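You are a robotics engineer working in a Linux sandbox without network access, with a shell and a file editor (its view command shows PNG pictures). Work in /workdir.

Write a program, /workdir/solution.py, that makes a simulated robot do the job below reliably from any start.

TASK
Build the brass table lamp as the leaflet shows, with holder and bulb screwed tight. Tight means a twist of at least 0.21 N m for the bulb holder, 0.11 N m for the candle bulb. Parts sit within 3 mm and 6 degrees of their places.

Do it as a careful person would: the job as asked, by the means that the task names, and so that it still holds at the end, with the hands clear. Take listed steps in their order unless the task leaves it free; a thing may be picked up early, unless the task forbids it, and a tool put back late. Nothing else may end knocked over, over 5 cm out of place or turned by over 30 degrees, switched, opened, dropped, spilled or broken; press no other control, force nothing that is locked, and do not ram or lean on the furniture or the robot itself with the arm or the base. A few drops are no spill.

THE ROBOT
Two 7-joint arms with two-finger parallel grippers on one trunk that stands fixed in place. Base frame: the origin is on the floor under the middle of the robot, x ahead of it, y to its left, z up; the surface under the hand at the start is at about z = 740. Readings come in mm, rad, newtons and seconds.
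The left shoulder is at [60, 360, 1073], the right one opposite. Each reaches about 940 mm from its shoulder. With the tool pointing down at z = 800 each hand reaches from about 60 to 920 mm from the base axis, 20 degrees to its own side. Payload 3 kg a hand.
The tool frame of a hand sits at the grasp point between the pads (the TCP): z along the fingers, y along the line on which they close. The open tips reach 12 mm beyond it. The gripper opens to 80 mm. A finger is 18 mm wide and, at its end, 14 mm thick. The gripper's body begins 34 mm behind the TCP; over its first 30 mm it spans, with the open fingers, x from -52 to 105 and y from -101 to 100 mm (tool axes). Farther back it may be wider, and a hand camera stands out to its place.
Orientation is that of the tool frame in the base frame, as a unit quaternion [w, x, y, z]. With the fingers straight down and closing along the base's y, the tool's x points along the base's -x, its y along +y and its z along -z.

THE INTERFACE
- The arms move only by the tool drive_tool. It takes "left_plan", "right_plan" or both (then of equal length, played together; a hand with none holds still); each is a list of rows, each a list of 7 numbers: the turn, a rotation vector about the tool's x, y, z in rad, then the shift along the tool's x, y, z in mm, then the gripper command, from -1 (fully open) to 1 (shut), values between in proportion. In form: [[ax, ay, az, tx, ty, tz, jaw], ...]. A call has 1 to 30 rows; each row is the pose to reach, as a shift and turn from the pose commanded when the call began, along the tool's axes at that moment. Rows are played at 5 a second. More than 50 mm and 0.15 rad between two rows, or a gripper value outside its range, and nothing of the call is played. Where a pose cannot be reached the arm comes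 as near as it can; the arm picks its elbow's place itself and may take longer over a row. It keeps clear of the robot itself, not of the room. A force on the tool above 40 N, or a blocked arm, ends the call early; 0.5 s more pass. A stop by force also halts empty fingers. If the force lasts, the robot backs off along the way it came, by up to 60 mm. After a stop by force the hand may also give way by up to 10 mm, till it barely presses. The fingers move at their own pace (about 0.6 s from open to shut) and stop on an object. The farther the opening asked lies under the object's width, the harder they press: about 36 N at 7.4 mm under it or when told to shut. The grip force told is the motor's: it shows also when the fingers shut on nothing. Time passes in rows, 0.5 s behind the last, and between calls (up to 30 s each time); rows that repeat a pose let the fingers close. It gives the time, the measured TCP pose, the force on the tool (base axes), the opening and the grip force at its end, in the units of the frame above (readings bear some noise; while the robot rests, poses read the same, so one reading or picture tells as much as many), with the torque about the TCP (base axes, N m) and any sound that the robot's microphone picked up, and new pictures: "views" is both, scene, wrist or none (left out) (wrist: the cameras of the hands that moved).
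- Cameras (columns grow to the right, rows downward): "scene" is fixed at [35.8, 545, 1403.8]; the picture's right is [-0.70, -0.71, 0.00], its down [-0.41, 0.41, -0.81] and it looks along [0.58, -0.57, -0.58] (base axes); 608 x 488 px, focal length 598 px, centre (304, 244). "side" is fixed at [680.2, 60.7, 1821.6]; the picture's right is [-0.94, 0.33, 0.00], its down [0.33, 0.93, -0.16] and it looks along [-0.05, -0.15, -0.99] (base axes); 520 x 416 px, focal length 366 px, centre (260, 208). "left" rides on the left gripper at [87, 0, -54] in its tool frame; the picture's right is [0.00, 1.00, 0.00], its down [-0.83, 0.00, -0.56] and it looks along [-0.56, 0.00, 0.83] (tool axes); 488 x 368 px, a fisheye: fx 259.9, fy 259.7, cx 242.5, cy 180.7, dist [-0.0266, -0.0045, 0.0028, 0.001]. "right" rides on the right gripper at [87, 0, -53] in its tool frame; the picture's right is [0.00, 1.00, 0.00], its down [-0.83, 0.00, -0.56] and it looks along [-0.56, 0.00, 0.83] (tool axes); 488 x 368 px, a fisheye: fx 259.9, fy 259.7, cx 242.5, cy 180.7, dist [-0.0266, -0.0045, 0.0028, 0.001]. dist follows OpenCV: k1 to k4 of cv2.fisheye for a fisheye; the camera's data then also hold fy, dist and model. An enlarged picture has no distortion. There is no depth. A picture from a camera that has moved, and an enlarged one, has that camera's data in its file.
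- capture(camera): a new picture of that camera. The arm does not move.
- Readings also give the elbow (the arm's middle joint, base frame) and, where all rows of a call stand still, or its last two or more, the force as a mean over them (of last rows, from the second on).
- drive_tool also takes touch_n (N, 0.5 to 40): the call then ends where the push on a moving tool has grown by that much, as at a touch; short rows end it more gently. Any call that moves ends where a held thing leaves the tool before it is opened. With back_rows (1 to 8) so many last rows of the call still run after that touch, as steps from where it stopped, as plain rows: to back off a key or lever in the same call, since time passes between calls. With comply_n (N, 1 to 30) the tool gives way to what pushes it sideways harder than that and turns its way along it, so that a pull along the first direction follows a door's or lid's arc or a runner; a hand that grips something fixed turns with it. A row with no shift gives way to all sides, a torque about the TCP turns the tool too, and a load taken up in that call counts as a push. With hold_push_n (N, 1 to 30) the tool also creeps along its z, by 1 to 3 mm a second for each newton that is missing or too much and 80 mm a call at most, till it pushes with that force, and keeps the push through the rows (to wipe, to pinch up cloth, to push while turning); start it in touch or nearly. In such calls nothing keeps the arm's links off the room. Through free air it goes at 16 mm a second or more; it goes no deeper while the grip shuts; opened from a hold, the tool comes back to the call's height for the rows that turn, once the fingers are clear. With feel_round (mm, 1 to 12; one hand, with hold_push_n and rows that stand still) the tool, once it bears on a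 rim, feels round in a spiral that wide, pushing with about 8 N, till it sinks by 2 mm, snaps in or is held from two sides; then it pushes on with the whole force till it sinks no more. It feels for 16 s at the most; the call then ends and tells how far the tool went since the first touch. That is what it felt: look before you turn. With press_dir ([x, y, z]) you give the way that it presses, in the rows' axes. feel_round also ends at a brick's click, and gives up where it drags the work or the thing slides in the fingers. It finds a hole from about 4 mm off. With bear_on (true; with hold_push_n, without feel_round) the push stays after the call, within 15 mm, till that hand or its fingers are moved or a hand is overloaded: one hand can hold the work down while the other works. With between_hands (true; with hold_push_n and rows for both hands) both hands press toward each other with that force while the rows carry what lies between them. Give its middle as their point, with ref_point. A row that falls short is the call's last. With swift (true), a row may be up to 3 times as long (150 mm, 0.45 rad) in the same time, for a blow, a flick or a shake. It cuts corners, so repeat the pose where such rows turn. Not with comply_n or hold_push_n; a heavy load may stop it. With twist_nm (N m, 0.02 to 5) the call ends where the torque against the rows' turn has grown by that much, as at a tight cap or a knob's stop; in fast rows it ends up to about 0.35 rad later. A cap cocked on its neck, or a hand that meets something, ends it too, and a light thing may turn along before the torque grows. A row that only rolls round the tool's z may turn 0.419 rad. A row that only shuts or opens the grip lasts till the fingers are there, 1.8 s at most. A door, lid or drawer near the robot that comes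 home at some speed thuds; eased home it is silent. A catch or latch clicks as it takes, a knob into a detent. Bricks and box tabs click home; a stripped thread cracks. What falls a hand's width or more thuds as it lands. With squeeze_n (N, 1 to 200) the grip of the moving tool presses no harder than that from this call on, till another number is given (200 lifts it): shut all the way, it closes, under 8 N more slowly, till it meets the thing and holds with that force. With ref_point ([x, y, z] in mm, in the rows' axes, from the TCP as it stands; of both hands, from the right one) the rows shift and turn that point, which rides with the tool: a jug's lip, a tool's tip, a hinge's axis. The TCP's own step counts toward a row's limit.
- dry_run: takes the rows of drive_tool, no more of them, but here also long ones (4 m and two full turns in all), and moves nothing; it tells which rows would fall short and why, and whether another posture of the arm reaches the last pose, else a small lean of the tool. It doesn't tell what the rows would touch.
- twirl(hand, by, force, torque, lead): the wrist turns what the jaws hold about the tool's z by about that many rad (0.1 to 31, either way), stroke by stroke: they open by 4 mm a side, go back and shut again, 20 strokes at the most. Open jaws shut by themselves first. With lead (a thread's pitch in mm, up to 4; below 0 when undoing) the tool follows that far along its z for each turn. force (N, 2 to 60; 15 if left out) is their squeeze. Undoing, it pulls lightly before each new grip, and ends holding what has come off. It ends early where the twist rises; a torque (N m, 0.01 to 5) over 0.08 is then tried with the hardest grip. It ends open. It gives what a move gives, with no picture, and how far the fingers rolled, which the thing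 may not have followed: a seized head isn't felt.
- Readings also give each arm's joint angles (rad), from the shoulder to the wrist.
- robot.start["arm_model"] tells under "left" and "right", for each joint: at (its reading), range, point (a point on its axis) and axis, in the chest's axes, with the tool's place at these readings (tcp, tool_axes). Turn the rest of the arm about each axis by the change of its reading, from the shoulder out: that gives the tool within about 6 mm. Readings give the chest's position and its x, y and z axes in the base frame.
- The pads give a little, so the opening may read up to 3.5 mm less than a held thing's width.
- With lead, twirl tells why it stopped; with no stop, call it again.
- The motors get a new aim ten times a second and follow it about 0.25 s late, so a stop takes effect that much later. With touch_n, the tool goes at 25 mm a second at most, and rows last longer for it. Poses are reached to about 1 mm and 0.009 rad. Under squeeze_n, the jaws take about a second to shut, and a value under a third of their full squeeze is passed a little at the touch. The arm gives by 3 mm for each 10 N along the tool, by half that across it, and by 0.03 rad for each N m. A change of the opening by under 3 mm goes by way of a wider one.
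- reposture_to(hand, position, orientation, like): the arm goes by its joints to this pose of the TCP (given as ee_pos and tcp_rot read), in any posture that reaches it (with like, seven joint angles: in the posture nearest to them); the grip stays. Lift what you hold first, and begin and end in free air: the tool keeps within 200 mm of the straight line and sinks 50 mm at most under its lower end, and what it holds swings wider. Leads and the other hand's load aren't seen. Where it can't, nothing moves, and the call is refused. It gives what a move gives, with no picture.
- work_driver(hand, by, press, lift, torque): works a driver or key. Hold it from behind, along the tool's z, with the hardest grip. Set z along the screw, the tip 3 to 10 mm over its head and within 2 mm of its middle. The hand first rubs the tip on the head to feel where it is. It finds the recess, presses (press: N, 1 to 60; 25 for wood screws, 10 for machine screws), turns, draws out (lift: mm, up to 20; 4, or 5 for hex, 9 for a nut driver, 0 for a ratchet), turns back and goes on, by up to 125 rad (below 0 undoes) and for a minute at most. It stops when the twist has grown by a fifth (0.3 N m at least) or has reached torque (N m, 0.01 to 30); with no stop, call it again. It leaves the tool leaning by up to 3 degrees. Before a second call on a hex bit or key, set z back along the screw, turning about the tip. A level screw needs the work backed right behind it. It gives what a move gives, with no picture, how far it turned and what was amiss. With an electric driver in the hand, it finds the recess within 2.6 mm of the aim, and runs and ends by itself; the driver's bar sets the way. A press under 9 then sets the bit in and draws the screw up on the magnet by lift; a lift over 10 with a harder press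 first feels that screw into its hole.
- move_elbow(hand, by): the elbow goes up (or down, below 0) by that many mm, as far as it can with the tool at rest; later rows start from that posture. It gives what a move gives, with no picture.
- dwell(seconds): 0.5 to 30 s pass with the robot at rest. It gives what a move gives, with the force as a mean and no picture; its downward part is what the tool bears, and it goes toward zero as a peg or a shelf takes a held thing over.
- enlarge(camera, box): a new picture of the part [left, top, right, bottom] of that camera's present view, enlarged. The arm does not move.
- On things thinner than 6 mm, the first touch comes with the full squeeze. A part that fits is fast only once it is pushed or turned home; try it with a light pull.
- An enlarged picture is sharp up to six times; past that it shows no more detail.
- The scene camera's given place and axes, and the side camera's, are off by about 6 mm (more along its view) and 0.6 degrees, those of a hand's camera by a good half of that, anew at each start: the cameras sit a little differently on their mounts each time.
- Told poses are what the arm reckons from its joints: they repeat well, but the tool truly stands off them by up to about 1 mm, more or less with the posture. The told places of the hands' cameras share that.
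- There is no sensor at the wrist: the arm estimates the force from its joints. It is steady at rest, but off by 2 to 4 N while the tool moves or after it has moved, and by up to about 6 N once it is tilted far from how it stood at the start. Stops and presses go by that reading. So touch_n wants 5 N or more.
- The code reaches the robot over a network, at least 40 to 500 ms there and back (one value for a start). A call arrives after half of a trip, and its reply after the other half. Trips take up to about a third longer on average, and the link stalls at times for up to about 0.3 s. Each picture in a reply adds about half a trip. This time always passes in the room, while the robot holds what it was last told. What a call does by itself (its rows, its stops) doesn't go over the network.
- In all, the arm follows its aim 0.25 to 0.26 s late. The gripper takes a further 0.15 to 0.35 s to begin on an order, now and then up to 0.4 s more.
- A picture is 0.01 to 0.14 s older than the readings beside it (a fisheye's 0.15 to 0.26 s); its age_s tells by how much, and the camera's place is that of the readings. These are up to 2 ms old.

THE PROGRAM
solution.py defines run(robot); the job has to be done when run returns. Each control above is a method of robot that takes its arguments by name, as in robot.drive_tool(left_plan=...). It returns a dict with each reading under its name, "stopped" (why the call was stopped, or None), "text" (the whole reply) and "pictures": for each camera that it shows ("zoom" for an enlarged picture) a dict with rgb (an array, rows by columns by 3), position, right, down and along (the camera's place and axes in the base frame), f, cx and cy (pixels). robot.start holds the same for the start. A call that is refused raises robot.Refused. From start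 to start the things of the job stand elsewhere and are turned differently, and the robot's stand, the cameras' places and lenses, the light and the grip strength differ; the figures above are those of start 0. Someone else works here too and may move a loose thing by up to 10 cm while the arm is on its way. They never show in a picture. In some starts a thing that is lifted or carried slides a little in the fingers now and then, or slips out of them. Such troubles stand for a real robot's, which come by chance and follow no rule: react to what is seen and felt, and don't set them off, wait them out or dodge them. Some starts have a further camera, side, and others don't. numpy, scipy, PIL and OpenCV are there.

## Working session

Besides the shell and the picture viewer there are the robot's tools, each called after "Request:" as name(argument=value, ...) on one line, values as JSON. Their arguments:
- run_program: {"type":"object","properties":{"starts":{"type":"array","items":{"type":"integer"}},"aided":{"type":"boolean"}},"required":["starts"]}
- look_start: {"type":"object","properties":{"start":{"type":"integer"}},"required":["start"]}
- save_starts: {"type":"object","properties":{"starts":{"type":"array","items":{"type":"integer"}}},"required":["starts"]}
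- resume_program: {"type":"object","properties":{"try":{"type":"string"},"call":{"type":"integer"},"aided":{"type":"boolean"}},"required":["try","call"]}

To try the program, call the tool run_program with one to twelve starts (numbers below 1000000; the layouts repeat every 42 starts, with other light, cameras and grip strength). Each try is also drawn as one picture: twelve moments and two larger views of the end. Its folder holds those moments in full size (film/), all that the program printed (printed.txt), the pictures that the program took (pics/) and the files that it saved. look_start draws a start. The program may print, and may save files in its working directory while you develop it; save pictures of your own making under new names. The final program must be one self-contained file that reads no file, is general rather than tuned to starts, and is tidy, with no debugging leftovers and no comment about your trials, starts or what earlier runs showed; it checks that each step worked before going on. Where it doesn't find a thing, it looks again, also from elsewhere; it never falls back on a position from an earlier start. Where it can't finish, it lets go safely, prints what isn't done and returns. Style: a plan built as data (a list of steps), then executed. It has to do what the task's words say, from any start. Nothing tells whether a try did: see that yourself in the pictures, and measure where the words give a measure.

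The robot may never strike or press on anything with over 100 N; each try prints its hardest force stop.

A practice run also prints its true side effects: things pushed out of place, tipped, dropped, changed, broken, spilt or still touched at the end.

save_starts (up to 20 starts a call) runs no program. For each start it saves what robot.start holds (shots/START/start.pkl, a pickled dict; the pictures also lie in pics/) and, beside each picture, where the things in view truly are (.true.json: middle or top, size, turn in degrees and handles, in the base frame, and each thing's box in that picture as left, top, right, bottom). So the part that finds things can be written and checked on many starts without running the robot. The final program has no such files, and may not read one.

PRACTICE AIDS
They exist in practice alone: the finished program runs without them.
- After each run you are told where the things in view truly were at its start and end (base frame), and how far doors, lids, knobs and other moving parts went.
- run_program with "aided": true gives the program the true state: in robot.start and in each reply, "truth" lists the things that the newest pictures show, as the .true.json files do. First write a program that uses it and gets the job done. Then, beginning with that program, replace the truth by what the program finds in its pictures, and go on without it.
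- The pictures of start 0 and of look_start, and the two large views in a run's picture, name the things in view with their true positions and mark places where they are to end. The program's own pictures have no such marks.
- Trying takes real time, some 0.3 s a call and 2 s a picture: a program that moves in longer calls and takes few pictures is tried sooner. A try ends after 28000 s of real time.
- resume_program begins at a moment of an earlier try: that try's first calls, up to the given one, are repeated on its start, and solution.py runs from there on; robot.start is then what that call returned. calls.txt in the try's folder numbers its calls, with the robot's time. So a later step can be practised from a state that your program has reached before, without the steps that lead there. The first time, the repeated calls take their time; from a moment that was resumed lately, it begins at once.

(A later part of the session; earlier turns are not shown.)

View /workdir/dev/m.png

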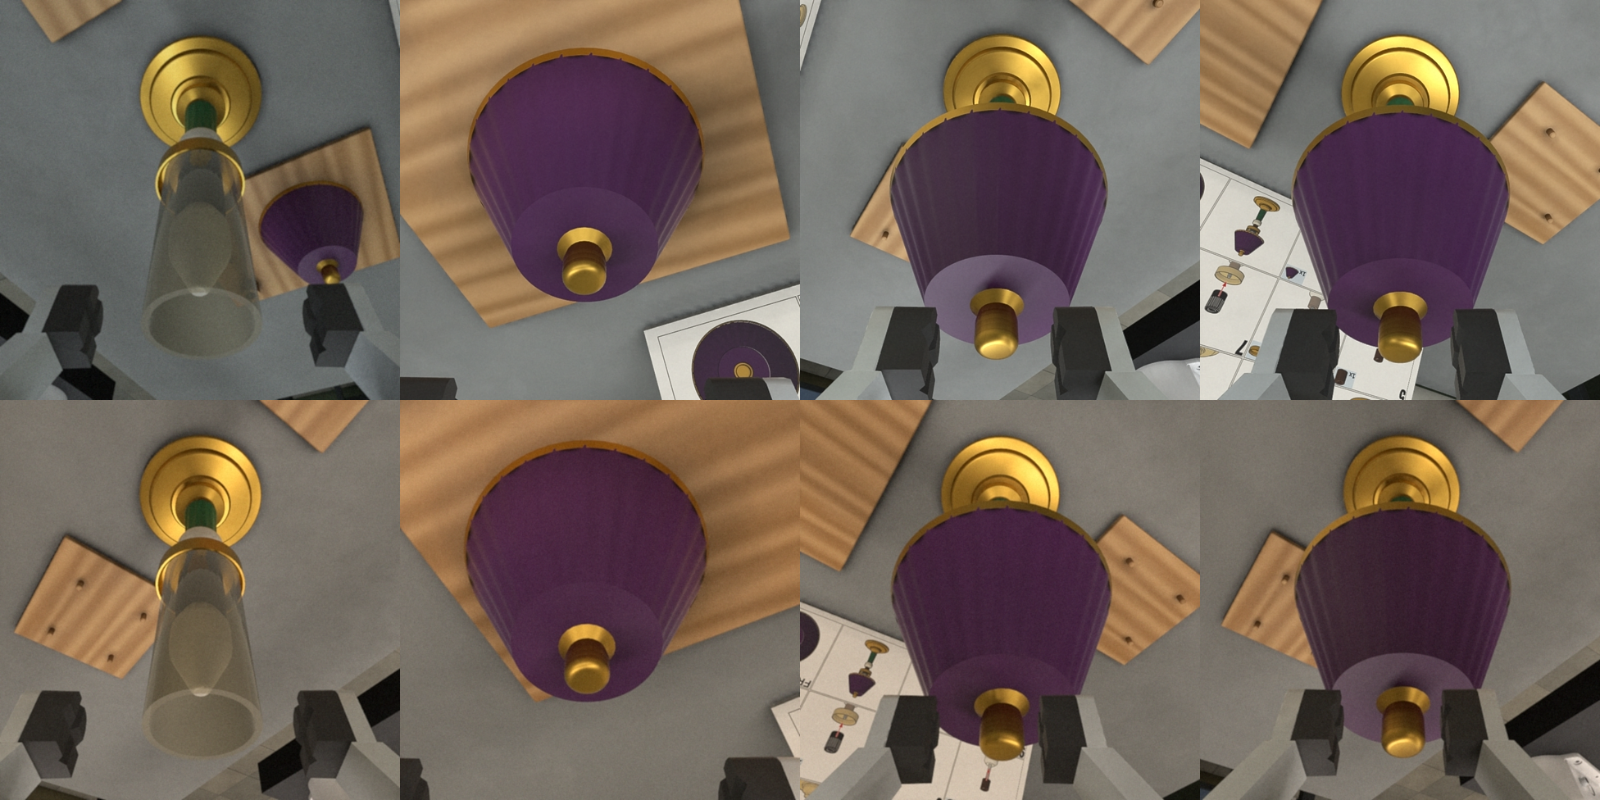

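View /workdir/runs/036_start311/film.png

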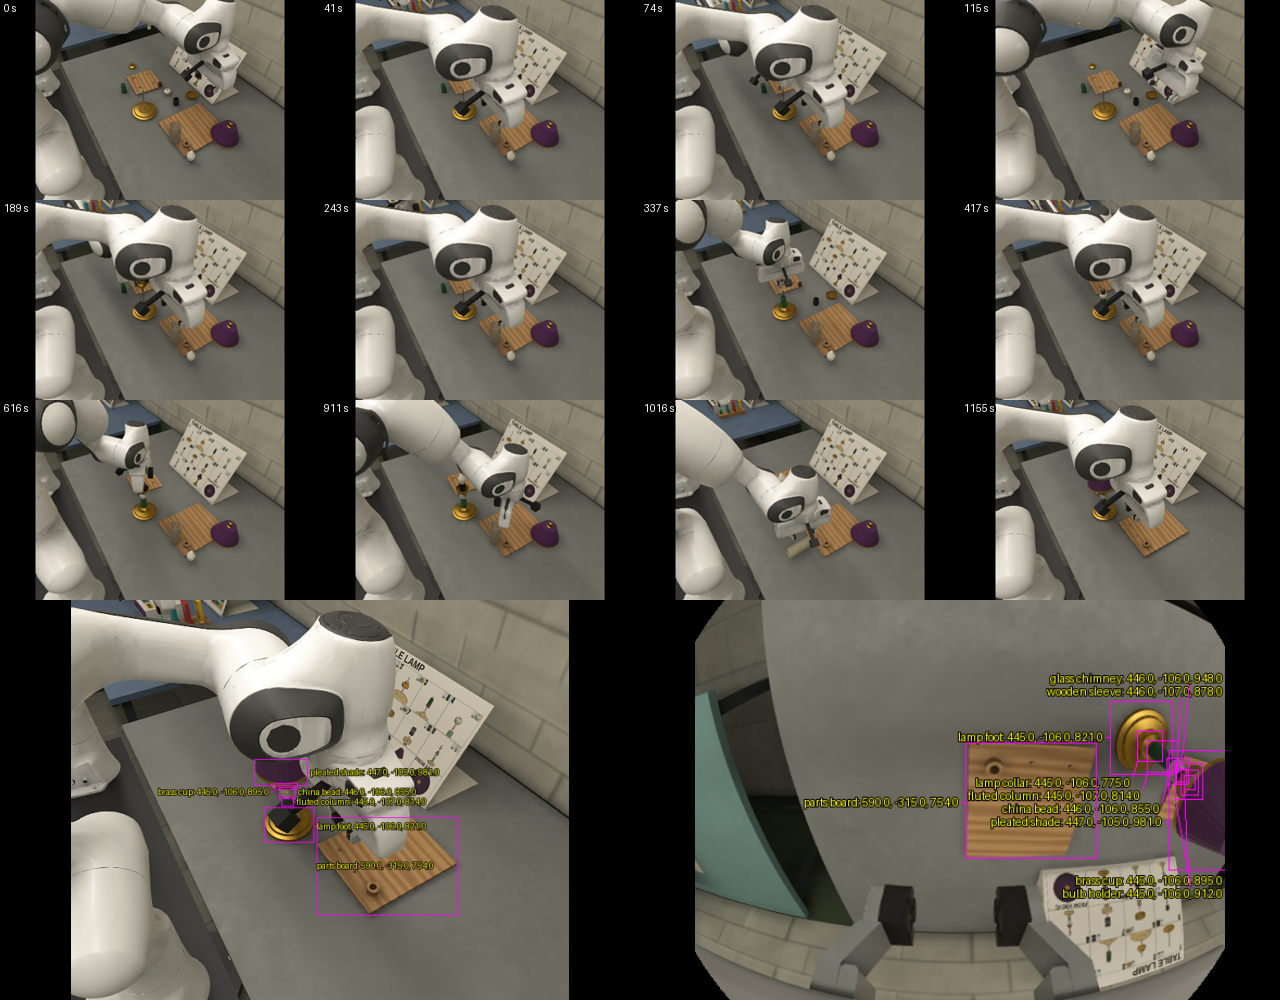

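Request:
run_program(starts=[338,354,356,358,372,377,361,367,355,362,368,373], aided=false)

```text
start 338: the program ran to its end; ended at 1260 s after 580 calls; force stops 0; side effects: none; picture: runs/037_start338/film.png
truly, at the start (base frame, mm): lamp foot middle [680.0, 18.0, 821.0], turned 154.0 degrees; lamp collar middle [492.0, 219.0, 751.0], turned 60.0 degrees; fluted column middle [720.0, 267.0, 753.0], turned -91.0 degrees; china bead middle [613.0, 349.0, 753.0], turned 5.0 degrees; wooden sleeve middle [429.0, -15.0, 750.0], turned -92.0 degrees; brass cup middle [538.0, -36.0, 747.0], turned 83.0 degrees; glass chimney middle [461.0, 52.0, 796.0], turned -61.0 degrees; pleated shade middle [693.0, -342.0, 796.0], turned -3.0 degrees; bulb holder middle [768.0, -82.0, 755.0], turned -31.0 degrees; candle bulb middle [572.0, -379.0, 775.0], turned -101.0 degrees; parts board middle [629.0, -225.0, 754.0], turned -88.0 degrees; peg board middle [600.0, 200.0, 751.0], turned -90.0 degrees; leaflet middle [944.0, 58.0, 873.0], turned -95.0 degrees
truly, at the end (base frame, mm): lamp foot middle [680.0, 18.0, 821.0], turned 153.0 degrees; lamp collar middle [680.0, 17.0, 775.0], turned -16.0 degrees; fluted column middle [680.0, 17.0, 814.0], turned -144.0 degrees; china bead middle [680.0, 18.0, 855.0], turned -26.0 degrees; wooden sleeve middle [679.0, 17.0, 878.0], turned -144.0 degrees; brass cup middle [679.0, 17.0, 895.0], turned 81.0 degrees; glass chimney middle [679.0, 18.0, 948.0], turned -61.0 degrees; pleated shade middle [680.0, 18.0, 981.0], turned -18.0 degrees; bulb holder middle [680.0, 18.0, 912.0], turned -13.0 degrees; candle bulb middle [680.0, 18.0, 951.0], turned -63.0 degrees
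The bulb holder is tight at 0.41 N m.
The bulb is tight at 0.37 N m.
The lamp is built.

start 354: the program ran to its end; ended at 1206 s after 555 calls; force stops 0; side effects: none; picture: runs/037_start354/film.png
truly, at the start (base frame, mm): lamp foot middle [590.0, -50.0, 821.0], turned -90.0 degrees; lamp collar middle [745.0, -56.0, 751.0], turned -178.0 degrees; fluted column middle [376.0, 124.0, 768.0], turned 105.0 degrees; china bead middle [713.0, 223.0, 753.0], turned 160.0 degrees; wooden sleeve middle [378.0, 179.0, 750.0], turned -179.0 degrees; brass cup middle [456.0, 32.0, 747.0], turned 71.0 degrees; glass chimney middle [775.0, -89.0, 765.0], turned -43.0 degrees; pleated shade middle [509.0, -405.0, 792.0], turned 164.0 degrees; bulb holder middle [691.0, -252.0, 770.0], turned -159.0 degrees; candle bulb middle [472.0, -246.0, 775.0], turned -94.0 degrees; peg board middle [600.0, 150.0, 751.0], turned -90.0 degrees; parts board middle [641.0, -261.0, 754.0], turned -87.0 degrees; leaflet middle [916.0, 67.0, 873.0], turned -85.0 degrees
truly, at the end (base frame, mm): lamp foot middle [590.0, -50.0, 821.0], turned -91.0 degrees; lamp collar middle [590.0, -51.0, 775.0], turned -159.0 degrees; fluted column middle [590.0, -51.0, 814.0], turned 104.0 degrees; china bead middle [590.0, -51.0, 855.0], turned 109.0 degrees; wooden sleeve middle [590.0, -51.0, 878.0], turned 165.0 degrees; brass cup middle [591.0, -50.0, 895.0], turned 59.0 degrees; glass chimney middle [590.0, -50.0, 948.0], turned 66.0 degrees; pleated shade middle [591.0, -49.0, 981.0], turned -172.0 degrees; bulb holder middle [590.0, -50.0, 912.0], turned -162.0 degrees; candle bulb middle [590.0, -50.0, 951.0], turned -74.0 degrees
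The bulb holder is tight at 0.51 N m.
The bulb is tight at 0.44 N m.
The lamp is built.

start 356: the program ran to its end; ended at 1093 s after 508 calls; force stops 0; side effects: none; picture: runs/037_start356/film.png
truly, at the start (base frame, mm): lamp foot middle [601.0, 24.0, 821.0], turned 2.0 degrees; lamp collar middle [458.0, -7.0, 751.0], turned 78.0 degrees; fluted column middle [449.0, 247.0, 753.0], turned -69.0 degrees; china bead middle [495.0, 384.0, 757.0], turned 27.0 degrees; wooden sleeve middle [706.0, -29.0, 750.0], turned 60.0 degrees; brass cup middle [427.0, -94.0, 747.0], turned -127.0 degrees; glass chimney middle [729.0, 120.0, 796.0], turned 98.0 degrees; pleated shade middle [626.0, -329.0, 796.0], turned 162.0 degrees; bulb holder middle [738.0, -111.0, 770.0], turned 164.0 degrees; candle bulb middle [497.0, -312.0, 775.0], turned -16.0 degrees; parts board middle [636.0, -207.0, 754.0], turned -89.0 degrees; peg board middle [562.0, 290.0, 751.0], turned -76.0 degrees
truly, at the end (base frame, mm): lamp foot middle [601.0, 24.0, 821.0], turned 1.0 degrees; lamp collar middle [601.0, 24.0, 775.0], turned 86.0 degrees; fluted column middle [601.0, 25.0, 814.0], turned 102.0 degrees; china bead middle [601.0, 24.0, 855.0], turned 56.0 degrees; wooden sleeve middle [601.0, 23.0, 878.0], turned -2.0 degrees; brass cup middle [602.0, 24.0, 895.0], turned -108.0 degrees; glass chimney middle [601.0, 23.0, 948.0], turned 78.0 degrees; pleated shade middle [602.0, 23.0, 981.0], turned 150.0 degrees; bulb holder middle [601.0, 24.0, 912.0], turned 144.0 degrees; candle bulb middle [601.0, 24.0, 951.0], turned 20.0 degrees; peg board middle [562.0, 290.0, 751.0], turned -76.0 degrees
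The bulb holder is tight at 0.59 N m.
The bulb is tight at 0.49 N m.
The lamp is built.

start 358: the program ran to its end; ended at 1328 s after 511 calls; force stops 0; side effects: none; picture: runs/037_start358/film.png
truly, at the start (base frame, mm): lamp foot middle [661.0, 58.0, 821.0], turned -90.0 degrees; lamp collar middle [687.0, 397.0, 751.0], turned 62.0 degrees; fluted column middle [604.0, 246.0, 778.0], turned 116.0 degrees; china bead middle [533.0, 54.0, 753.0], turned -75.0 degrees; wooden sleeve middle [784.0, 126.0, 750.0], turned 76.0 degrees; brass cup middle [399.0, -153.0, 747.0], turned 111.0 degrees; glass chimney middle [758.0, -16.0, 765.0], turned 170.0 degrees; pleated shade middle [798.0, -279.0, 793.0], turned 97.0 degrees; bulb holder middle [421.0, 19.0, 760.0], turned 150.0 degrees; candle bulb middle [620.0, -340.0, 775.0], turned -32.0 degrees; peg board middle [603.0, 239.0, 751.0], turned -97.0 degrees; parts board middle [657.0, -208.0, 754.0], turned -89.0 degrees
truly, at the end (base frame, mm): lamp foot middle [662.0, 59.0, 821.0], turned -93.0 degrees; lamp collar middle [662.0, 59.0, 775.0], turned 20.0 degrees; fluted column middle [663.0, 59.0, 814.0], turned 92.0 degrees; china bead middle [662.0, 59.0, 855.0], turned -118.0 degrees; wooden sleeve middle [662.0, 59.0, 878.0], turned -38.0 degrees; brass cup middle [662.0, 59.0, 895.0], turned 106.0 degrees; glass chimney middle [663.0, 59.0, 948.0], turned -52.0 degrees; pleated shade middle [662.0, 60.0, 981.0], turned 171.0 degrees; bulb holder middle [662.0, 59.0, 912.0], turned 125.0 degrees; candle bulb middle [662.0, 59.0, 951.0], turned -3.0 degrees
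The bulb holder is tight at 0.34 N m.
The bulb is tight at 0.48 N m.
The lamp is built.

start 372: the program ran to its end; ended at 1426 s after 562 calls; force stops 1, the hardest at 40 N; side effects: none; picture: runs/037_start372/film.png
truly, at the start (base frame, mm): lamp foot middle [513.0, -36.0, 821.0], turned 56.0 degrees; lamp collar middle [794.0, 29.0, 751.0], turned -76.0 degrees; fluted column middle [662.0, -76.0, 768.0], turned -154.0 degrees; china bead middle [439.0, 172.0, 753.0], turned 12.0 degrees; wooden sleeve middle [632.0, 27.0, 750.0], turned -22.0 degrees; brass cup middle [518.0, -307.0, 747.0], turned -55.0 degrees; glass chimney middle [848.0, -91.0, 764.0], turned 175.0 degrees; pleated shade middle [750.0, -283.0, 797.0], turned -91.0 degrees; bulb holder middle [787.0, -15.0, 760.0], turned 26.0 degrees; candle bulb middle [624.0, -422.0, 775.0], turned 114.0 degrees; peg board middle [650.0, 150.0, 751.0], turned -90.0 degrees; parts board middle [706.0, -252.0, 754.0], turned -91.0 degrees
truly, at the end (base frame, mm): lamp foot middle [513.0, -36.0, 821.0], turned 54.0 degrees; lamp collar middle [513.0, -35.0, 775.0], turned -128.0 degrees; fluted column middle [513.0, -36.0, 814.0], turned -146.0 degrees; china bead middle [512.0, -35.0, 855.0], turned 2.0 degrees; wooden sleeve middle [513.0, -35.0, 878.0], turned -15.0 degrees; brass cup middle [513.0, -35.0, 895.0], turned -27.0 degrees; glass chimney middle [512.0, -35.0, 948.0], turned 154.0 degrees; pleated shade middle [513.0, -35.0, 981.0], turned -61.0 degrees; bulb holder middle [513.0, -36.0, 912.0], turned -114.0 degrees; candle bulb middle [513.0, -36.0, 951.0], turned 154.0 degrees
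The bulb holder is tight at 0.42 N m.
The bulb is tight at 0.38 N m.
The lamp is built.

start 377: the program ran to its end; ended at 1254 s after 554 calls; force stops 0; side effects: none; picture: runs/037_start377/film.png
truly, at the start (base frame, mm): lamp foot middle [648.0, 94.0, 821.0], turned 84.0 degrees; lamp collar middle [664.0, 444.0, 751.0], turned -13.0 degrees; fluted column middle [594.0, 412.0, 753.0], turned -172.0 degrees; china bead middle [718.0, 274.0, 763.0], turned 38.0 degrees; wooden sleeve middle [735.0, 418.0, 750.0], turned 31.0 degrees; brass cup middle [823.0, 141.0, 747.0], turned 109.0 degrees; glass chimney middle [854.0, 32.0, 796.0], turned 69.0 degrees; pleated shade middle [800.0, -257.0, 795.0], turned 12.0 degrees; bulb holder middle [481.0, -24.0, 760.0], turned -85.0 degrees; candle bulb middle [633.0, -254.0, 775.0], turned -146.0 degrees; peg board middle [676.0, 282.0, 751.0], turned -85.0 degrees
truly, at the end (base frame, mm): lamp foot middle [568.0, 120.0, 821.0], turned 83.0 degrees; lamp collar middle [568.0, 120.0, 775.0], turned -60.0 degrees; fluted column middle [568.0, 121.0, 814.0], turned 166.0 degrees; china bead middle [569.0, 121.0, 855.0], turned 7.0 degrees; wooden sleeve middle [569.0, 120.0, 878.0], turned -13.0 degrees; brass cup middle [569.0, 120.0, 895.0], turned 47.0 degrees; glass chimney middle [569.0, 120.0, 948.0], turned 29.0 degrees; pleated shade middle [569.0, 122.0, 981.0], turned -1.0 degrees; bulb holder middle [568.0, 120.0, 912.0], turned -99.0 degrees; candle bulb middle [568.0, 120.0, 951.0], turned -128.0 degrees
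Find the foot and the parts: the foot is not where it was.
The bulb holder is tight at 0.41 N m.
The bulb is tight at 0.31 N m.
The lamp is built.

start 361: the program ran to its end; ended at 1102 s after 502 calls; force stops 0; side effects: none; picture: runs/037_start361/film.png
truly, at the start (base frame, mm): lamp foot middle [552.0, 15.0, 821.0], turned -91.0 degrees; lamp collar middle [378.0, 46.0, 751.0], turned 29.0 degrees; fluted column middle [738.0, 138.0, 753.0], turned 78.0 degrees; china bead middle [494.0, 278.0, 753.0], turned 35.0 degrees; wooden sleeve middle [748.0, 210.0, 750.0], turned -134.0 degrees; brass cup middle [384.0, -62.0, 747.0], turned 28.0 degrees; glass chimney middle [742.0, 8.0, 796.0], turned 28.0 degrees; pleated shade middle [687.0, -147.0, 797.0], turned -13.0 degrees; bulb holder middle [565.0, -377.0, 760.0], turned 60.0 degrees; candle bulb middle [502.0, -228.0, 775.0], turned 79.0 degrees; peg board middle [621.0, 188.0, 751.0], turned -94.0 degrees; parts board middle [642.0, -193.0, 754.0], turned -90.0 degrees
truly, at the end (base frame, mm): lamp foot middle [552.0, 15.0, 821.0], turned -94.0 degrees; lamp collar middle [552.0, 15.0, 775.0], turned 8.0 degrees; fluted column middle [553.0, 15.0, 814.0], turned -20.0 degrees; china bead middle [553.0, 15.0, 855.0], turned 12.0 degrees; wooden sleeve middle [553.0, 16.0, 878.0], turned 164.0 degrees; brass cup middle [553.0, 15.0, 895.0], turned 45.0 degrees; glass chimney middle [554.0, 14.0, 948.0], turned 17.0 degrees; pleated shade middle [554.0, 15.0, 981.0], turned 7.0 degrees; bulb holder middle [552.0, 15.0, 912.0], turned 71.0 degrees; candle bulb middle [552.0, 15.0, 951.0], turned 98.0 degrees
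The bulb holder is tight at 0.46 N m.
The bulb is tight at 0.37 N m.
The lamp is built.

start 367: the program ran to its end; ended at 1203 s after 577 calls; force stops 0; side effects: none; picture: runs/037_start367/film.png
truly, at the start (base frame, mm): lamp foot middle [522.0, -95.0, 821.0], turned -120.0 degrees; lamp collar middle [675.0, -60.0, 751.0], turned 138.0 degrees; fluted column middle [771.0, -12.0, 768.0], turned -111.0 degrees; china bead middle [435.0, 50.0, 753.0], turned -11.0 degrees; wooden sleeve middle [704.0, 31.0, 750.0], turned 98.0 degrees; brass cup middle [592.0, -492.0, 747.0], turned -99.0 degrees; glass chimney middle [713.0, -237.0, 806.0], turned -164.0 degrees; pleated shade middle [729.0, -416.0, 795.0], turned 110.0 degrees; bulb holder middle [369.0, -305.0, 760.0], turned 155.0 degrees; candle bulb middle [594.0, -371.0, 785.0], turned -149.0 degrees; peg board middle [600.0, 100.0, 751.0], turned -90.0 degrees; parts board middle [654.0, -310.0, 754.0], turned -90.0 degrees
truly, at the end (base frame, mm): lamp foot middle [522.0, -95.0, 821.0], turned -121.0 degrees; lamp collar middle [522.0, -96.0, 775.0], turned 147.0 degrees; fluted column middle [522.0, -96.0, 814.0], turned -41.0 degrees; china bead middle [522.0, -95.0, 855.0], turned -22.0 degrees; wooden sleeve middle [521.0, -95.0, 878.0], turned 16.0 degrees; brass cup middle [522.0, -94.0, 895.0], turned -59.0 degrees; glass chimney middle [522.0, -95.0, 948.0], turned -144.0 degrees; pleated shade middle [523.0, -95.0, 981.0], turned 91.0 degrees; bulb holder middle [522.0, -95.0, 912.0], turned -2.0 degrees; candle bulb middle [522.0, -95.0, 951.0], turned -111.0 degrees
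The bulb holder is tight at 0.50 N m.
The bulb is tight at 0.43 N m.
The lamp is built.

start 355: the program ran to its end; ended at 1331 s after 571 calls; force stops 0; side effects: none; picture: runs/037_start355/film.png
truly, at the start (base frame, mm): lamp foot middle [576.0, 106.0, 821.0], turned -20.0 degrees; lamp collar middle [842.0, 422.0, 751.0], turned -167.0 degrees; fluted column middle [700.0, 275.0, 778.0], turned 119.0 degrees; china bead middle [498.0, 439.0, 753.0], turned -123.0 degrees; wooden sleeve middle [530.0, 246.0, 750.0], turned -110.0 degrees; brass cup middle [482.0, -148.0, 747.0], turned 58.0 degrees; glass chimney middle [708.0, 110.0, 796.0], turned 33.0 degrees; pleated shade middle [810.0, -214.0, 793.0], turned -128.0 degrees; bulb holder middle [843.0, 128.0, 760.0], turned -51.0 degrees; candle bulb middle [559.0, -29.0, 775.0], turned 135.0 degrees; peg board middle [650.0, 300.0, 751.0], turned -90.0 degrees
truly, at the end (base frame, mm): lamp foot middle [577.0, 107.0, 821.0], turned -21.0 degrees; lamp collar middle [576.0, 107.0, 775.0], turned 152.0 degrees; fluted column middle [577.0, 107.0, 814.0], turned 87.0 degrees; china bead middle [577.0, 107.0, 855.0], turned -175.0 degrees; wooden sleeve middle [577.0, 107.0, 878.0], turned -161.0 degrees; brass cup middle [577.0, 107.0, 895.0], turned 66.0 degrees; glass chimney middle [577.0, 107.0, 948.0], turned 2.0 degrees; pleated shade middle [577.0, 107.0, 981.0], turned -159.0 degrees; bulb holder middle [577.0, 107.0, 912.0], turned -128.0 degrees; candle bulb middle [577.0, 107.0, 951.0], turned 134.0 degrees
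Slide the sleeve on: the sleeve is not where it was.
The bulb holder is tight at 0.48 N m.
The bulb is tight at 0.38 N m.
The lamp is built.

start 362: the program ran to its end; ended at 1146 s after 524 calls; force stops 0; side effects: none; picture: runs/037_start362/film.png
truly, at the start (base frame, mm): lamp foot middle [539.0, -23.0, 821.0], turned 180.0 degrees; lamp collar middle [666.0, -68.0, 751.0], turned 34.0 degrees; fluted column middle [383.0, 136.0, 768.0], turned 39.0 degrees; china bead middle [745.0, 281.0, 753.0], turned -9.0 degrees; wooden sleeve middle [581.0, 204.0, 760.0], turned -77.0 degrees; brass cup middle [510.0, -154.0, 753.0], turned 112.0 degrees; glass chimney middle [608.0, -416.0, 796.0], turned -178.0 degrees; pleated shade middle [686.0, -279.0, 797.0], turned -97.0 degrees; bulb holder middle [705.0, 33.0, 760.0], turned 57.0 degrees; candle bulb middle [772.0, -131.0, 775.0], turned -68.0 degrees; peg board middle [590.0, 163.0, 751.0], turned -85.0 degrees; parts board middle [645.0, -244.0, 754.0], turned -97.0 degrees
truly, at the end (base frame, mm): lamp foot middle [539.0, -22.0, 821.0], turned 179.0 degrees; lamp collar middle [539.0, -22.0, 775.0], turned 32.0 degrees; fluted column middle [539.0, -22.0, 814.0], turned 32.0 degrees; china bead middle [539.0, -22.0, 855.0], turned -41.0 degrees; wooden sleeve middle [540.0, -22.0, 878.0], turned -93.0 degrees; brass cup middle [539.0, -22.0, 895.0], turned -162.0 degrees; glass chimney middle [539.0, -23.0, 948.0], turned -138.0 degrees; pleated shade middle [539.0, -21.0, 981.0], turned -70.0 degrees; bulb holder middle [539.0, -22.0, 912.0], turned 24.0 degrees; candle bulb middle [539.0, -22.0, 951.0], turned -70.0 degrees
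The bulb holder is tight at 0.45 N m.
The bulb is tight at 0.39 N m.
The lamp is built.

start 368: the program ran to its end; ended at 1127 s after 504 calls; force stops 0; side effects: none; picture: runs/037_start368/film.png
truly, at the start (base frame, mm): lamp foot middle [713.0, -42.0, 821.0], turned -161.0 degrees; lamp collar middle [425.0, 77.0, 751.0], turned 8.0 degrees; fluted column middle [483.0, 295.0, 768.0], turned -95.0 degrees; china bead middle [549.0, -80.0, 753.0], turned 137.0 degrees; wooden sleeve middle [449.0, 215.0, 750.0], turned -20.0 degrees; brass cup middle [708.0, -436.0, 747.0], turned -46.0 degrees; glass chimney middle [621.0, -184.0, 806.0], turned -88.0 degrees; pleated shade middle [670.0, -287.0, 797.0], turned -88.0 degrees; bulb holder middle [561.0, -200.0, 770.0], turned 40.0 degrees; candle bulb middle [457.0, -302.0, 775.0], turned -64.0 degrees; parts board middle [624.0, -258.0, 754.0], turned -88.0 degrees; peg board middle [600.0, 150.0, 751.0], turned -90.0 degrees
truly, at the end (base frame, mm): lamp foot middle [714.0, -42.0, 821.0], turned -162.0 degrees; lamp collar middle [713.0, -42.0, 775.0], turned -13.0 degrees; fluted column middle [714.0, -43.0, 814.0], turned -126.0 degrees; china bead middle [714.0, -43.0, 855.0], turned 146.0 degrees; wooden sleeve middle [714.0, -43.0, 878.0], turned -31.0 degrees; brass cup middle [714.0, -42.0, 895.0], turned -18.0 degrees; glass chimney middle [714.0, -42.0, 948.0], turned -68.0 degrees; pleated shade middle [713.0, -42.0, 981.0], turned -58.0 degrees; bulb holder middle [714.0, -42.0, 912.0], turned 47.0 degrees; candle bulb middle [714.0, -42.0, 951.0], turned -36.0 degrees
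The bulb holder is tight at 0.55 N m.
The bulb is tight at 0.47 N m.
The lamp is built.

start 373: the program ran to its end; ended at 1330 s after 589 calls; force stops 0; side effects: none; picture: runs/037_start373/film.png
truly, at the start (base frame, mm): lamp foot middle [720.0, -41.0, 821.0], turned 130.0 degrees; lamp collar middle [487.0, 24.0, 751.0], turned -155.0 degrees; fluted column middle [538.0, 282.0, 768.0], turned 82.0 degrees; china bead middle [556.0, -54.0, 753.0], turned -1.0 degrees; wooden sleeve middle [605.0, 178.0, 760.0], turned -150.0 degrees; brass cup middle [583.0, -418.0, 756.0], turned -88.0 degrees; glass chimney middle [651.0, -315.0, 806.0], turned -136.0 degrees; pleated shade middle [797.0, -405.0, 795.0], turned -178.0 degrees; bulb holder middle [577.0, 14.0, 760.0], turned 144.0 degrees; candle bulb middle [522.0, -246.0, 775.0], turned -91.0 degrees; peg board middle [650.0, 150.0, 751.0], turned -90.0 degrees; parts board middle [711.0, -310.0, 754.0], turned -90.0 degrees
truly, at the end (base frame, mm): lamp foot middle [721.0, -40.0, 821.0], turned 126.0 degrees; lamp collar middle [721.0, -39.0, 775.0], turned 150.0 degrees; fluted column middle [721.0, -40.0, 814.0], turned 48.0 degrees; china bead middle [721.0, -39.0, 855.0], turned -4.0 degrees; wooden sleeve middle [721.0, -40.0, 878.0], turned -175.0 degrees; brass cup middle [721.0, -39.0, 895.0], turned -43.0 degrees; glass chimney middle [432.0, -30.0, 765.0], turned 28.0 degrees; pleated shade middle [797.0, -405.0, 795.0], turned -178.0 degrees; bulb holder middle [721.0, -40.0, 912.0], turned 106.0 degrees; candle bulb middle [721.0, -40.0, 951.0], turned -70.0 degrees
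The bulb holder is tight at 0.46 N m.
The bulb is tight at 0.46 N m.
Stand the chimney in the cup: the chimney does not go down into place.
Stand the chimney in the cup: the chimney does not go down into place.
Stand the chimney in the cup: the foot is not where it was.
Stand the chimney in the cup: the chimney does not go down into place.
Stand the chimney in the cup: the chimney does not go down into place.
Stand the chimney in the cup: the chimney does not go down into place.
Stand the chimney in the cup: the chimney does not go down into place.
Stand the chimney in the cup: the foot is not where it was.
Not done: Stand the chimney in the cup; Set the shade on the chimney; Take the hands away.
```

```bash
cd /workdir; head -3 runs/037_start373/calls.txt; awk '$2>1000' runs/037_start373/calls.txt | cut -c1-100 | awk '{printf "%s ", $0; if (NR%4==0) print ""}' | head -60; ls runs/037_start373/pics | grep png | tail -40 | tr '\n' ' '
```

```text
1 1.5 s drive_tool
2 4.6 s drive_tool
3 5.9 s reposture_to
432 1002.3 s drive_tool 433 1002.5 s enlarge 434 1004.1 s drive_tool 435 1006.2 s drive_tool 
436 1007.5 s drive_tool 437 1009.8 s drive_tool 438 1012.0 s drive_tool 439 1012.3 s dry_run 
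440 1012.5 s dry_run 441 1017.5 s drive_tool 442 1017.7 s enlarge 443 1019.8 s drive_tool 
444 1020.0 s enlarge 445 1023.4 s drive_tool 446 1027.2 s drive_tool 447 1028.5 s drive_tool 
448 1029.6 s drive_tool 449 1039.8 s drive_tool 450 1041.1 s drive_tool 451 1042.3 s drive_tool 
452 1047.6 s drive_tool 453 1049.3 s drive_tool 454 1050.7 s reposture_to 455 1050.9 s dry_run 
456 1051.2 s dry_run 457 1056.4 s drive_tool 458 1056.6 s enlarge 459 1058.7 s drive_tool 
460 1058.9 s enlarge 461 1061.1 s drive_tool 462 1062.4 s drive_tool 463 1066.3 s drive_tool 
464 1067.5 s drive_tool 465 1077.9 s drive_tool 466 1079.1 s drive_tool 467 1080.4 s drive_tool 
468 1085.6 s drive_tool 469 1087.3 s drive_tool 470 1088.2 s reposture_to 471 1088.5 s dry_run 
472 1088.7 s dry_run 473 1093.9 s drive_tool 474 1094.1 s enlarge 475 1102.5 s drive_tool 
476 1102.7 s capture 477 1106.2 s drive_tool 478 1106.4 s capture 479 1109.4 s drive_tool 
480 1109.7 s capture 481 1113.1 s drive_tool 482 1113.3 s capture 483 1117.4 s drive_tool 
484 1118.4 s reposture_to 485 1120.7 s drive_tool 486 1120.9 s capture 487 1124.0 s drive_tool 
488 1124.2 s capture 489 1126.8 s drive_tool 490 1127.0 s capture 491 1130.1 s drive_tool 
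492 1130.3 s capture 493 1135.1 s drive_tool 494 1136.2 s reposture_to 495 1136.4 s dry_run 
496 1136.7 s dry_run 497 1141.9 s drive_tool 498 1142.1 s enlarge 499 1144.3 s drive_tool 
500 1144.5 s enlarge 501 1146.7 s drive_tool 502 1150.5 s drive_tool 503 1151.7 s drive_tool 
504 1154.9 s drive_tool 505 1156.2 s drive_tool 506 1157.4 s drive_tool 507 1162.6 s drive_tool 
508 1164.3 s drive_tool 509 1165.3 s reposture_to 510 1165.5 s dry_run 511 1165.8 s dry_run 
512 1171.0 s drive_tool 513 1171.2 s enlarge 514 1173.3 s drive_tool 515 1173.5 s enlarge 
516 1175.7 s drive_tool 517 1179.5 s drive_tool 518 1180.7 s drive_tool 519 1184.1 s drive_tool 
520 1185.4 s drive_tool 521 1186.5 s drive_tool 522 1191.8 s drive_tool 523 1193.5 s drive_tool 
524 1194.4 s reposture_to 525 1194.6 s dry_run 526 1194.9 s dry_run 527 1200.2 s drive_tool 
528 1200.4 s enlarge 529 1202.5 s drive_tool 530 1202.7 s enlarge 531 1205.0 s drive_tool 
532 1208.8 s drive_tool 533 1210.0 s drive_tool 534 1216.3 s drive_tool 535 1217.5 s drive_tool 
536 1218.7 s drive_tool 537 1223.9 s drive_tool 538 1225.6 s drive_tool 539 1226.6 s reposture_to 
540 1226.8 s dry_run 541 1227.1 s dry_run 542 1232.3 s drive_tool 543 1232.5 s enlarge 
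544 1234.8 s drive_tool 545 1235.0 s enlarge 546 1237.1 s drive_tool 547 1241.1 s drive_tool 
548 1242.3 s drive_tool 549 1246.9 s drive_tool 550 1248.1 s drive_tool 551 1249.3 s drive_tool 
552 1254.6 s drive_tool 553 1256.3 s drive_tool 554 1257.2 s reposture_to 555 1257.5 s dry_run 
556 1257.8 s dry_run 557 1262.9 s drive_tool 558 1263.1 s enlarge 559 1270.7 s drive_tool 
560 1270.9 s capture 561 1274.4 s drive_tool 562 1274.6 s capture 563 1278.3 s drive_tool 
564 1278.5 s capture 565 1282.6 s drive_tool 566 1282.8 s capture 567 1287.1 s drive_tool 
568 1288.0 s reposture_to 569 1290.7 s drive_tool 570 1290.9 s capture 571 1294.0 s drive_tool 
572 1294.2 s capture 573 1296.8 s drive_tool 574 1297.0 s capture 575 1300.1 s drive_tool 
576 1300.3 s capture 577 1305.4 s drive_tool 578 1306.5 s reposture_to 579 1306.7 s dry_run 
580 1312.0 s drive_tool 581 1314.7 s drive_tool 582 1314.9 s enlarge 583 1316.9 s drive_tool 
584 1319.0 s drive_tool 585 1320.3 s drive_tool 586 1322.2 s drive_tool 587 1327.4 s drive_tool 
588 1328.9 s drive_tool 589 1329.9 s reposture_to 460_zoom.png 463_zoom.png 468_zoom.png 469_right.png 472_zoom.png 473_right.png 476_zoom.png 477_right.png 482_zoom.png 491_zoom.png 493_zoom.png 508_zoom.png 510_zoom.png 524_zoom.png 526_right.png 529_right.png 531_right.png 533_right.png 537_left.png 539_left.png 541_left.png 543_left.png 549_zoom.png 551_zoom.png 565_zoom.png 567_zoom.png 580_zoom.png 582_zoom.png 596_zoom.png 598_zoom.png 611_zoom.png 613_right.png 615_right.png 617_right.png 619_right.png 623_left.png 626_left.png 628_left.png 630_left.png 636_zoom.png 
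```

View /workdir/runs/037_start373/film.png

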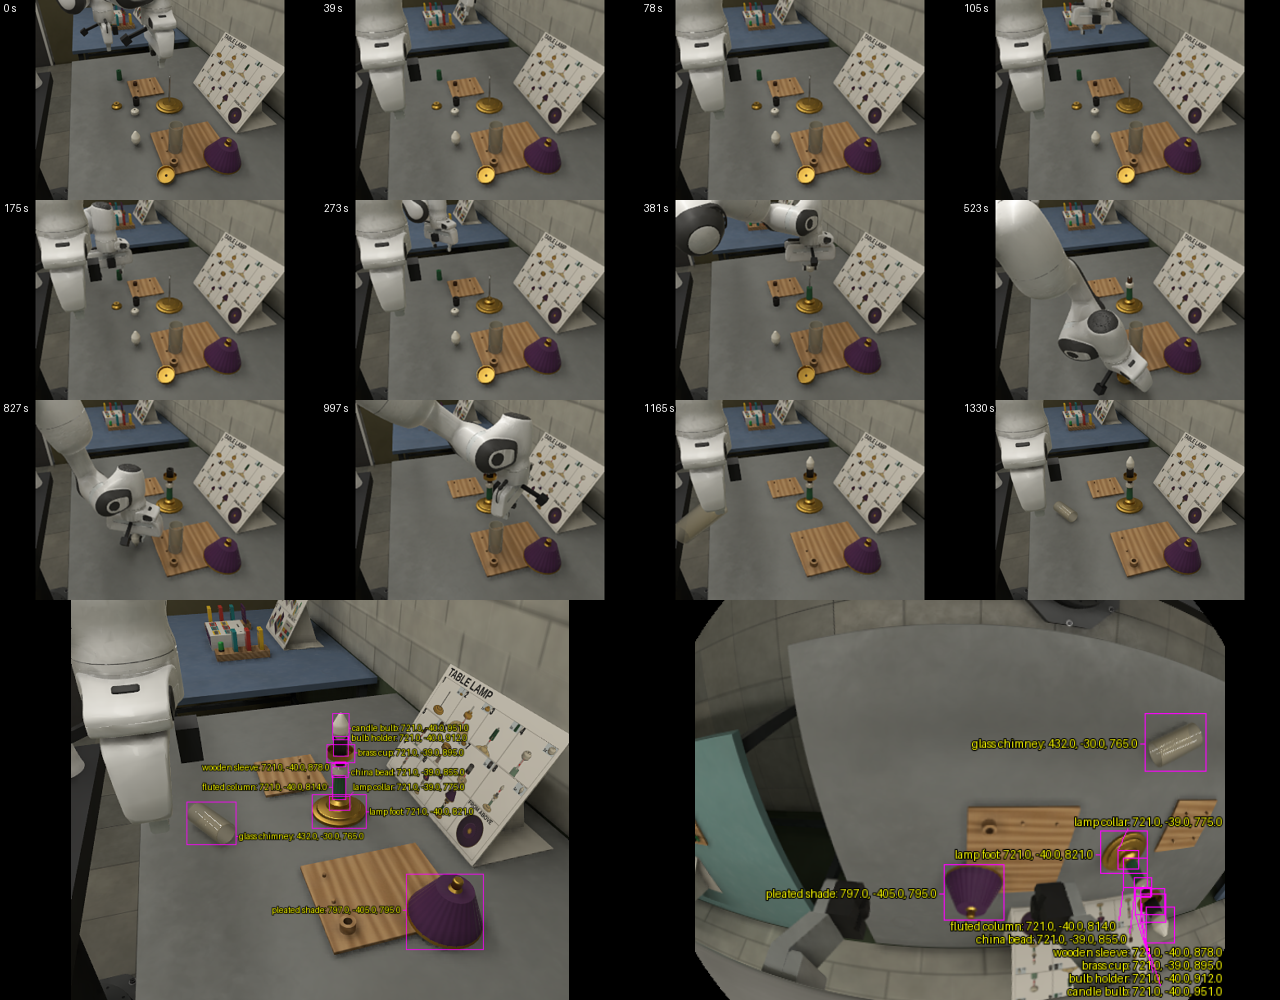

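```bash
cd /workdir; python - <<'E'
import glob, cv2, numpy as np
s='037_start373'
ids=['482','491','493','508','510','524','549','551','565','567','598','636']
ims=[cv2.putText(cv2.resize(cv2.imread(f'/workdir/runs/{s}/pics/{i}_zoom.png'),(400,400)),i,(5,20),0,0.7,(0,255,255),2) for i in ids]
cv2.imwrite('/workdir/dev/m.png',np.vstack([np.hstack(ims[i:i+4]) for i in (0,4,8)]))
E
cat runs/037_start373/pics/493_zoom.json; cat dev/cs.py; cat dev/res.py | head -60
```

```text
{"position": [706.4, -124.9, 1159.8], "right": [-0.9851, 0.172, 0.0026], "down": [0.1436, 0.8144, 0.5623], "along": [0.0946, 0.5543, -0.827], "f": 368.9, "cx": 268.5, "cy": 121.2, "age_s": 0.228}# load the cases of a debug run
from dv import *
ALL={t.name:t for t in (FOOT,LEAFLET,PARTS_BOARD,PEG_BOARD)+PARTS}
@functools.cache
def picmap(d):
    ns=[int(l.split()[0]) for l in open(d+'/calls.txt') if l.split()[-1] in('capture','enlarge')]
    fs=sorted((f for f in glob.glob(d+'/pics/*.png') if '/000_' not in f),key=lambda f:int(os.path.basename(f).split('_')[0]))
    assert len(ns)==len(fs),(len(ns),len(fs)); return dict(zip(ns,fs))
def unpack(x,d):
    k,v=x
    if k=='View':
        f=[picmap(d)[v['n']]]
        pic=dict(v['pic'],rgb=cv2.imread(f[0])[:,:,::-1].copy())
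        w=View(pic,Camera(Pose(*v['mount']),v['grey']),Pose(*v['tool']),v['gap']); w.hand=v['hand']; w.n=v['n']; w.file=f[0]; return w
    if k=='Pose': return Pose(*v)
    if k=='Fit': return Fit(Pose(*v[:2]),v[2])
    if k=='Thing': return ALL[v]
    if k=='Shape': return ALL[v].shape
    if k=='List': return [unpack(y,d) for y in v]
    return v
def cases(run,st,kind=None,thing=None,ctx=None):
    d='/workdir/runs/%03d_start%d'%(run,st)
    for c in pickle.load(open(d+'/cases.pkl','rb')):
        if kind and c['kind']!=kind or thing and c['thing']!=thing or ctx and ctx not in c['ctx']: continue
        c['a']=unpack(c['args'],d); c['r']=unpack(c['result'],d); c['st']=st; yield c
def show(items,cols=4,size=300,name='m.png'):
    """items: (view, shape, pose, text)"""
    ims=[]
    for v,sh,p,t in items:
        im=draw(v,[(sh,p)] if p is not None else []); im=cv2.resize(im,(size,size*im.shape[0]//im.shape[1]),interpolation=cv2.INTER_AREA)
        im=cv2.copyMakeBorder(im,0,size-im.shape[0],0,0,cv2.BORDER_CONSTANT); cv2.putText(im,str(t),(3,14),0,.45,(0,255,255),1); ims.append(im)
    while len(ims)%cols: ims.append(np.zeros_like(ims[0]))
    cv2.imwrite('/workdir/dev/'+name,np.vstack([np.hstack(ims[i:i+cols]) for i in range(0,len(ims),cols)]))
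R19=(0,2,3,4,5,9,16,18,22,25,32,36)

# ================= resume harness: the first DONE steps count as done
DONE, UPTO = 2, 3
def _run(robot):
    st = robot.start = dict(robot.start)
    st['pictures'] = {h: robot.capture(camera=h)['pictures'][h] for h in ('left', 'right')}
    st.setdefault('arm_model', {h: dict(point=[p]) for h, p in {'left': [60.0, 360.0, 0.0], 'right': [60.0, -360.0, 0.0]}.items()})
    w = Workshop(robot)
    w.lamp = [FOOT] + [s.part for s in PLAN[1:1 + DONE]]
    lamp, w.lamp = w.lamp, [FOOT]
    w.do(PLAN[0])
    for s in PLAN[1:1 + DONE]:
        w.poses[s.part] = w.seat(s); w.accept(s)
    pickle.dump({t.name: (p.p, p.R) for t, p in w.poses.items()}, open('poses.pkl', 'wb'))
    for s in PLAN[1 + DONE:UPTO + 1]:
        if not w.do(s): return w.give_up()
```

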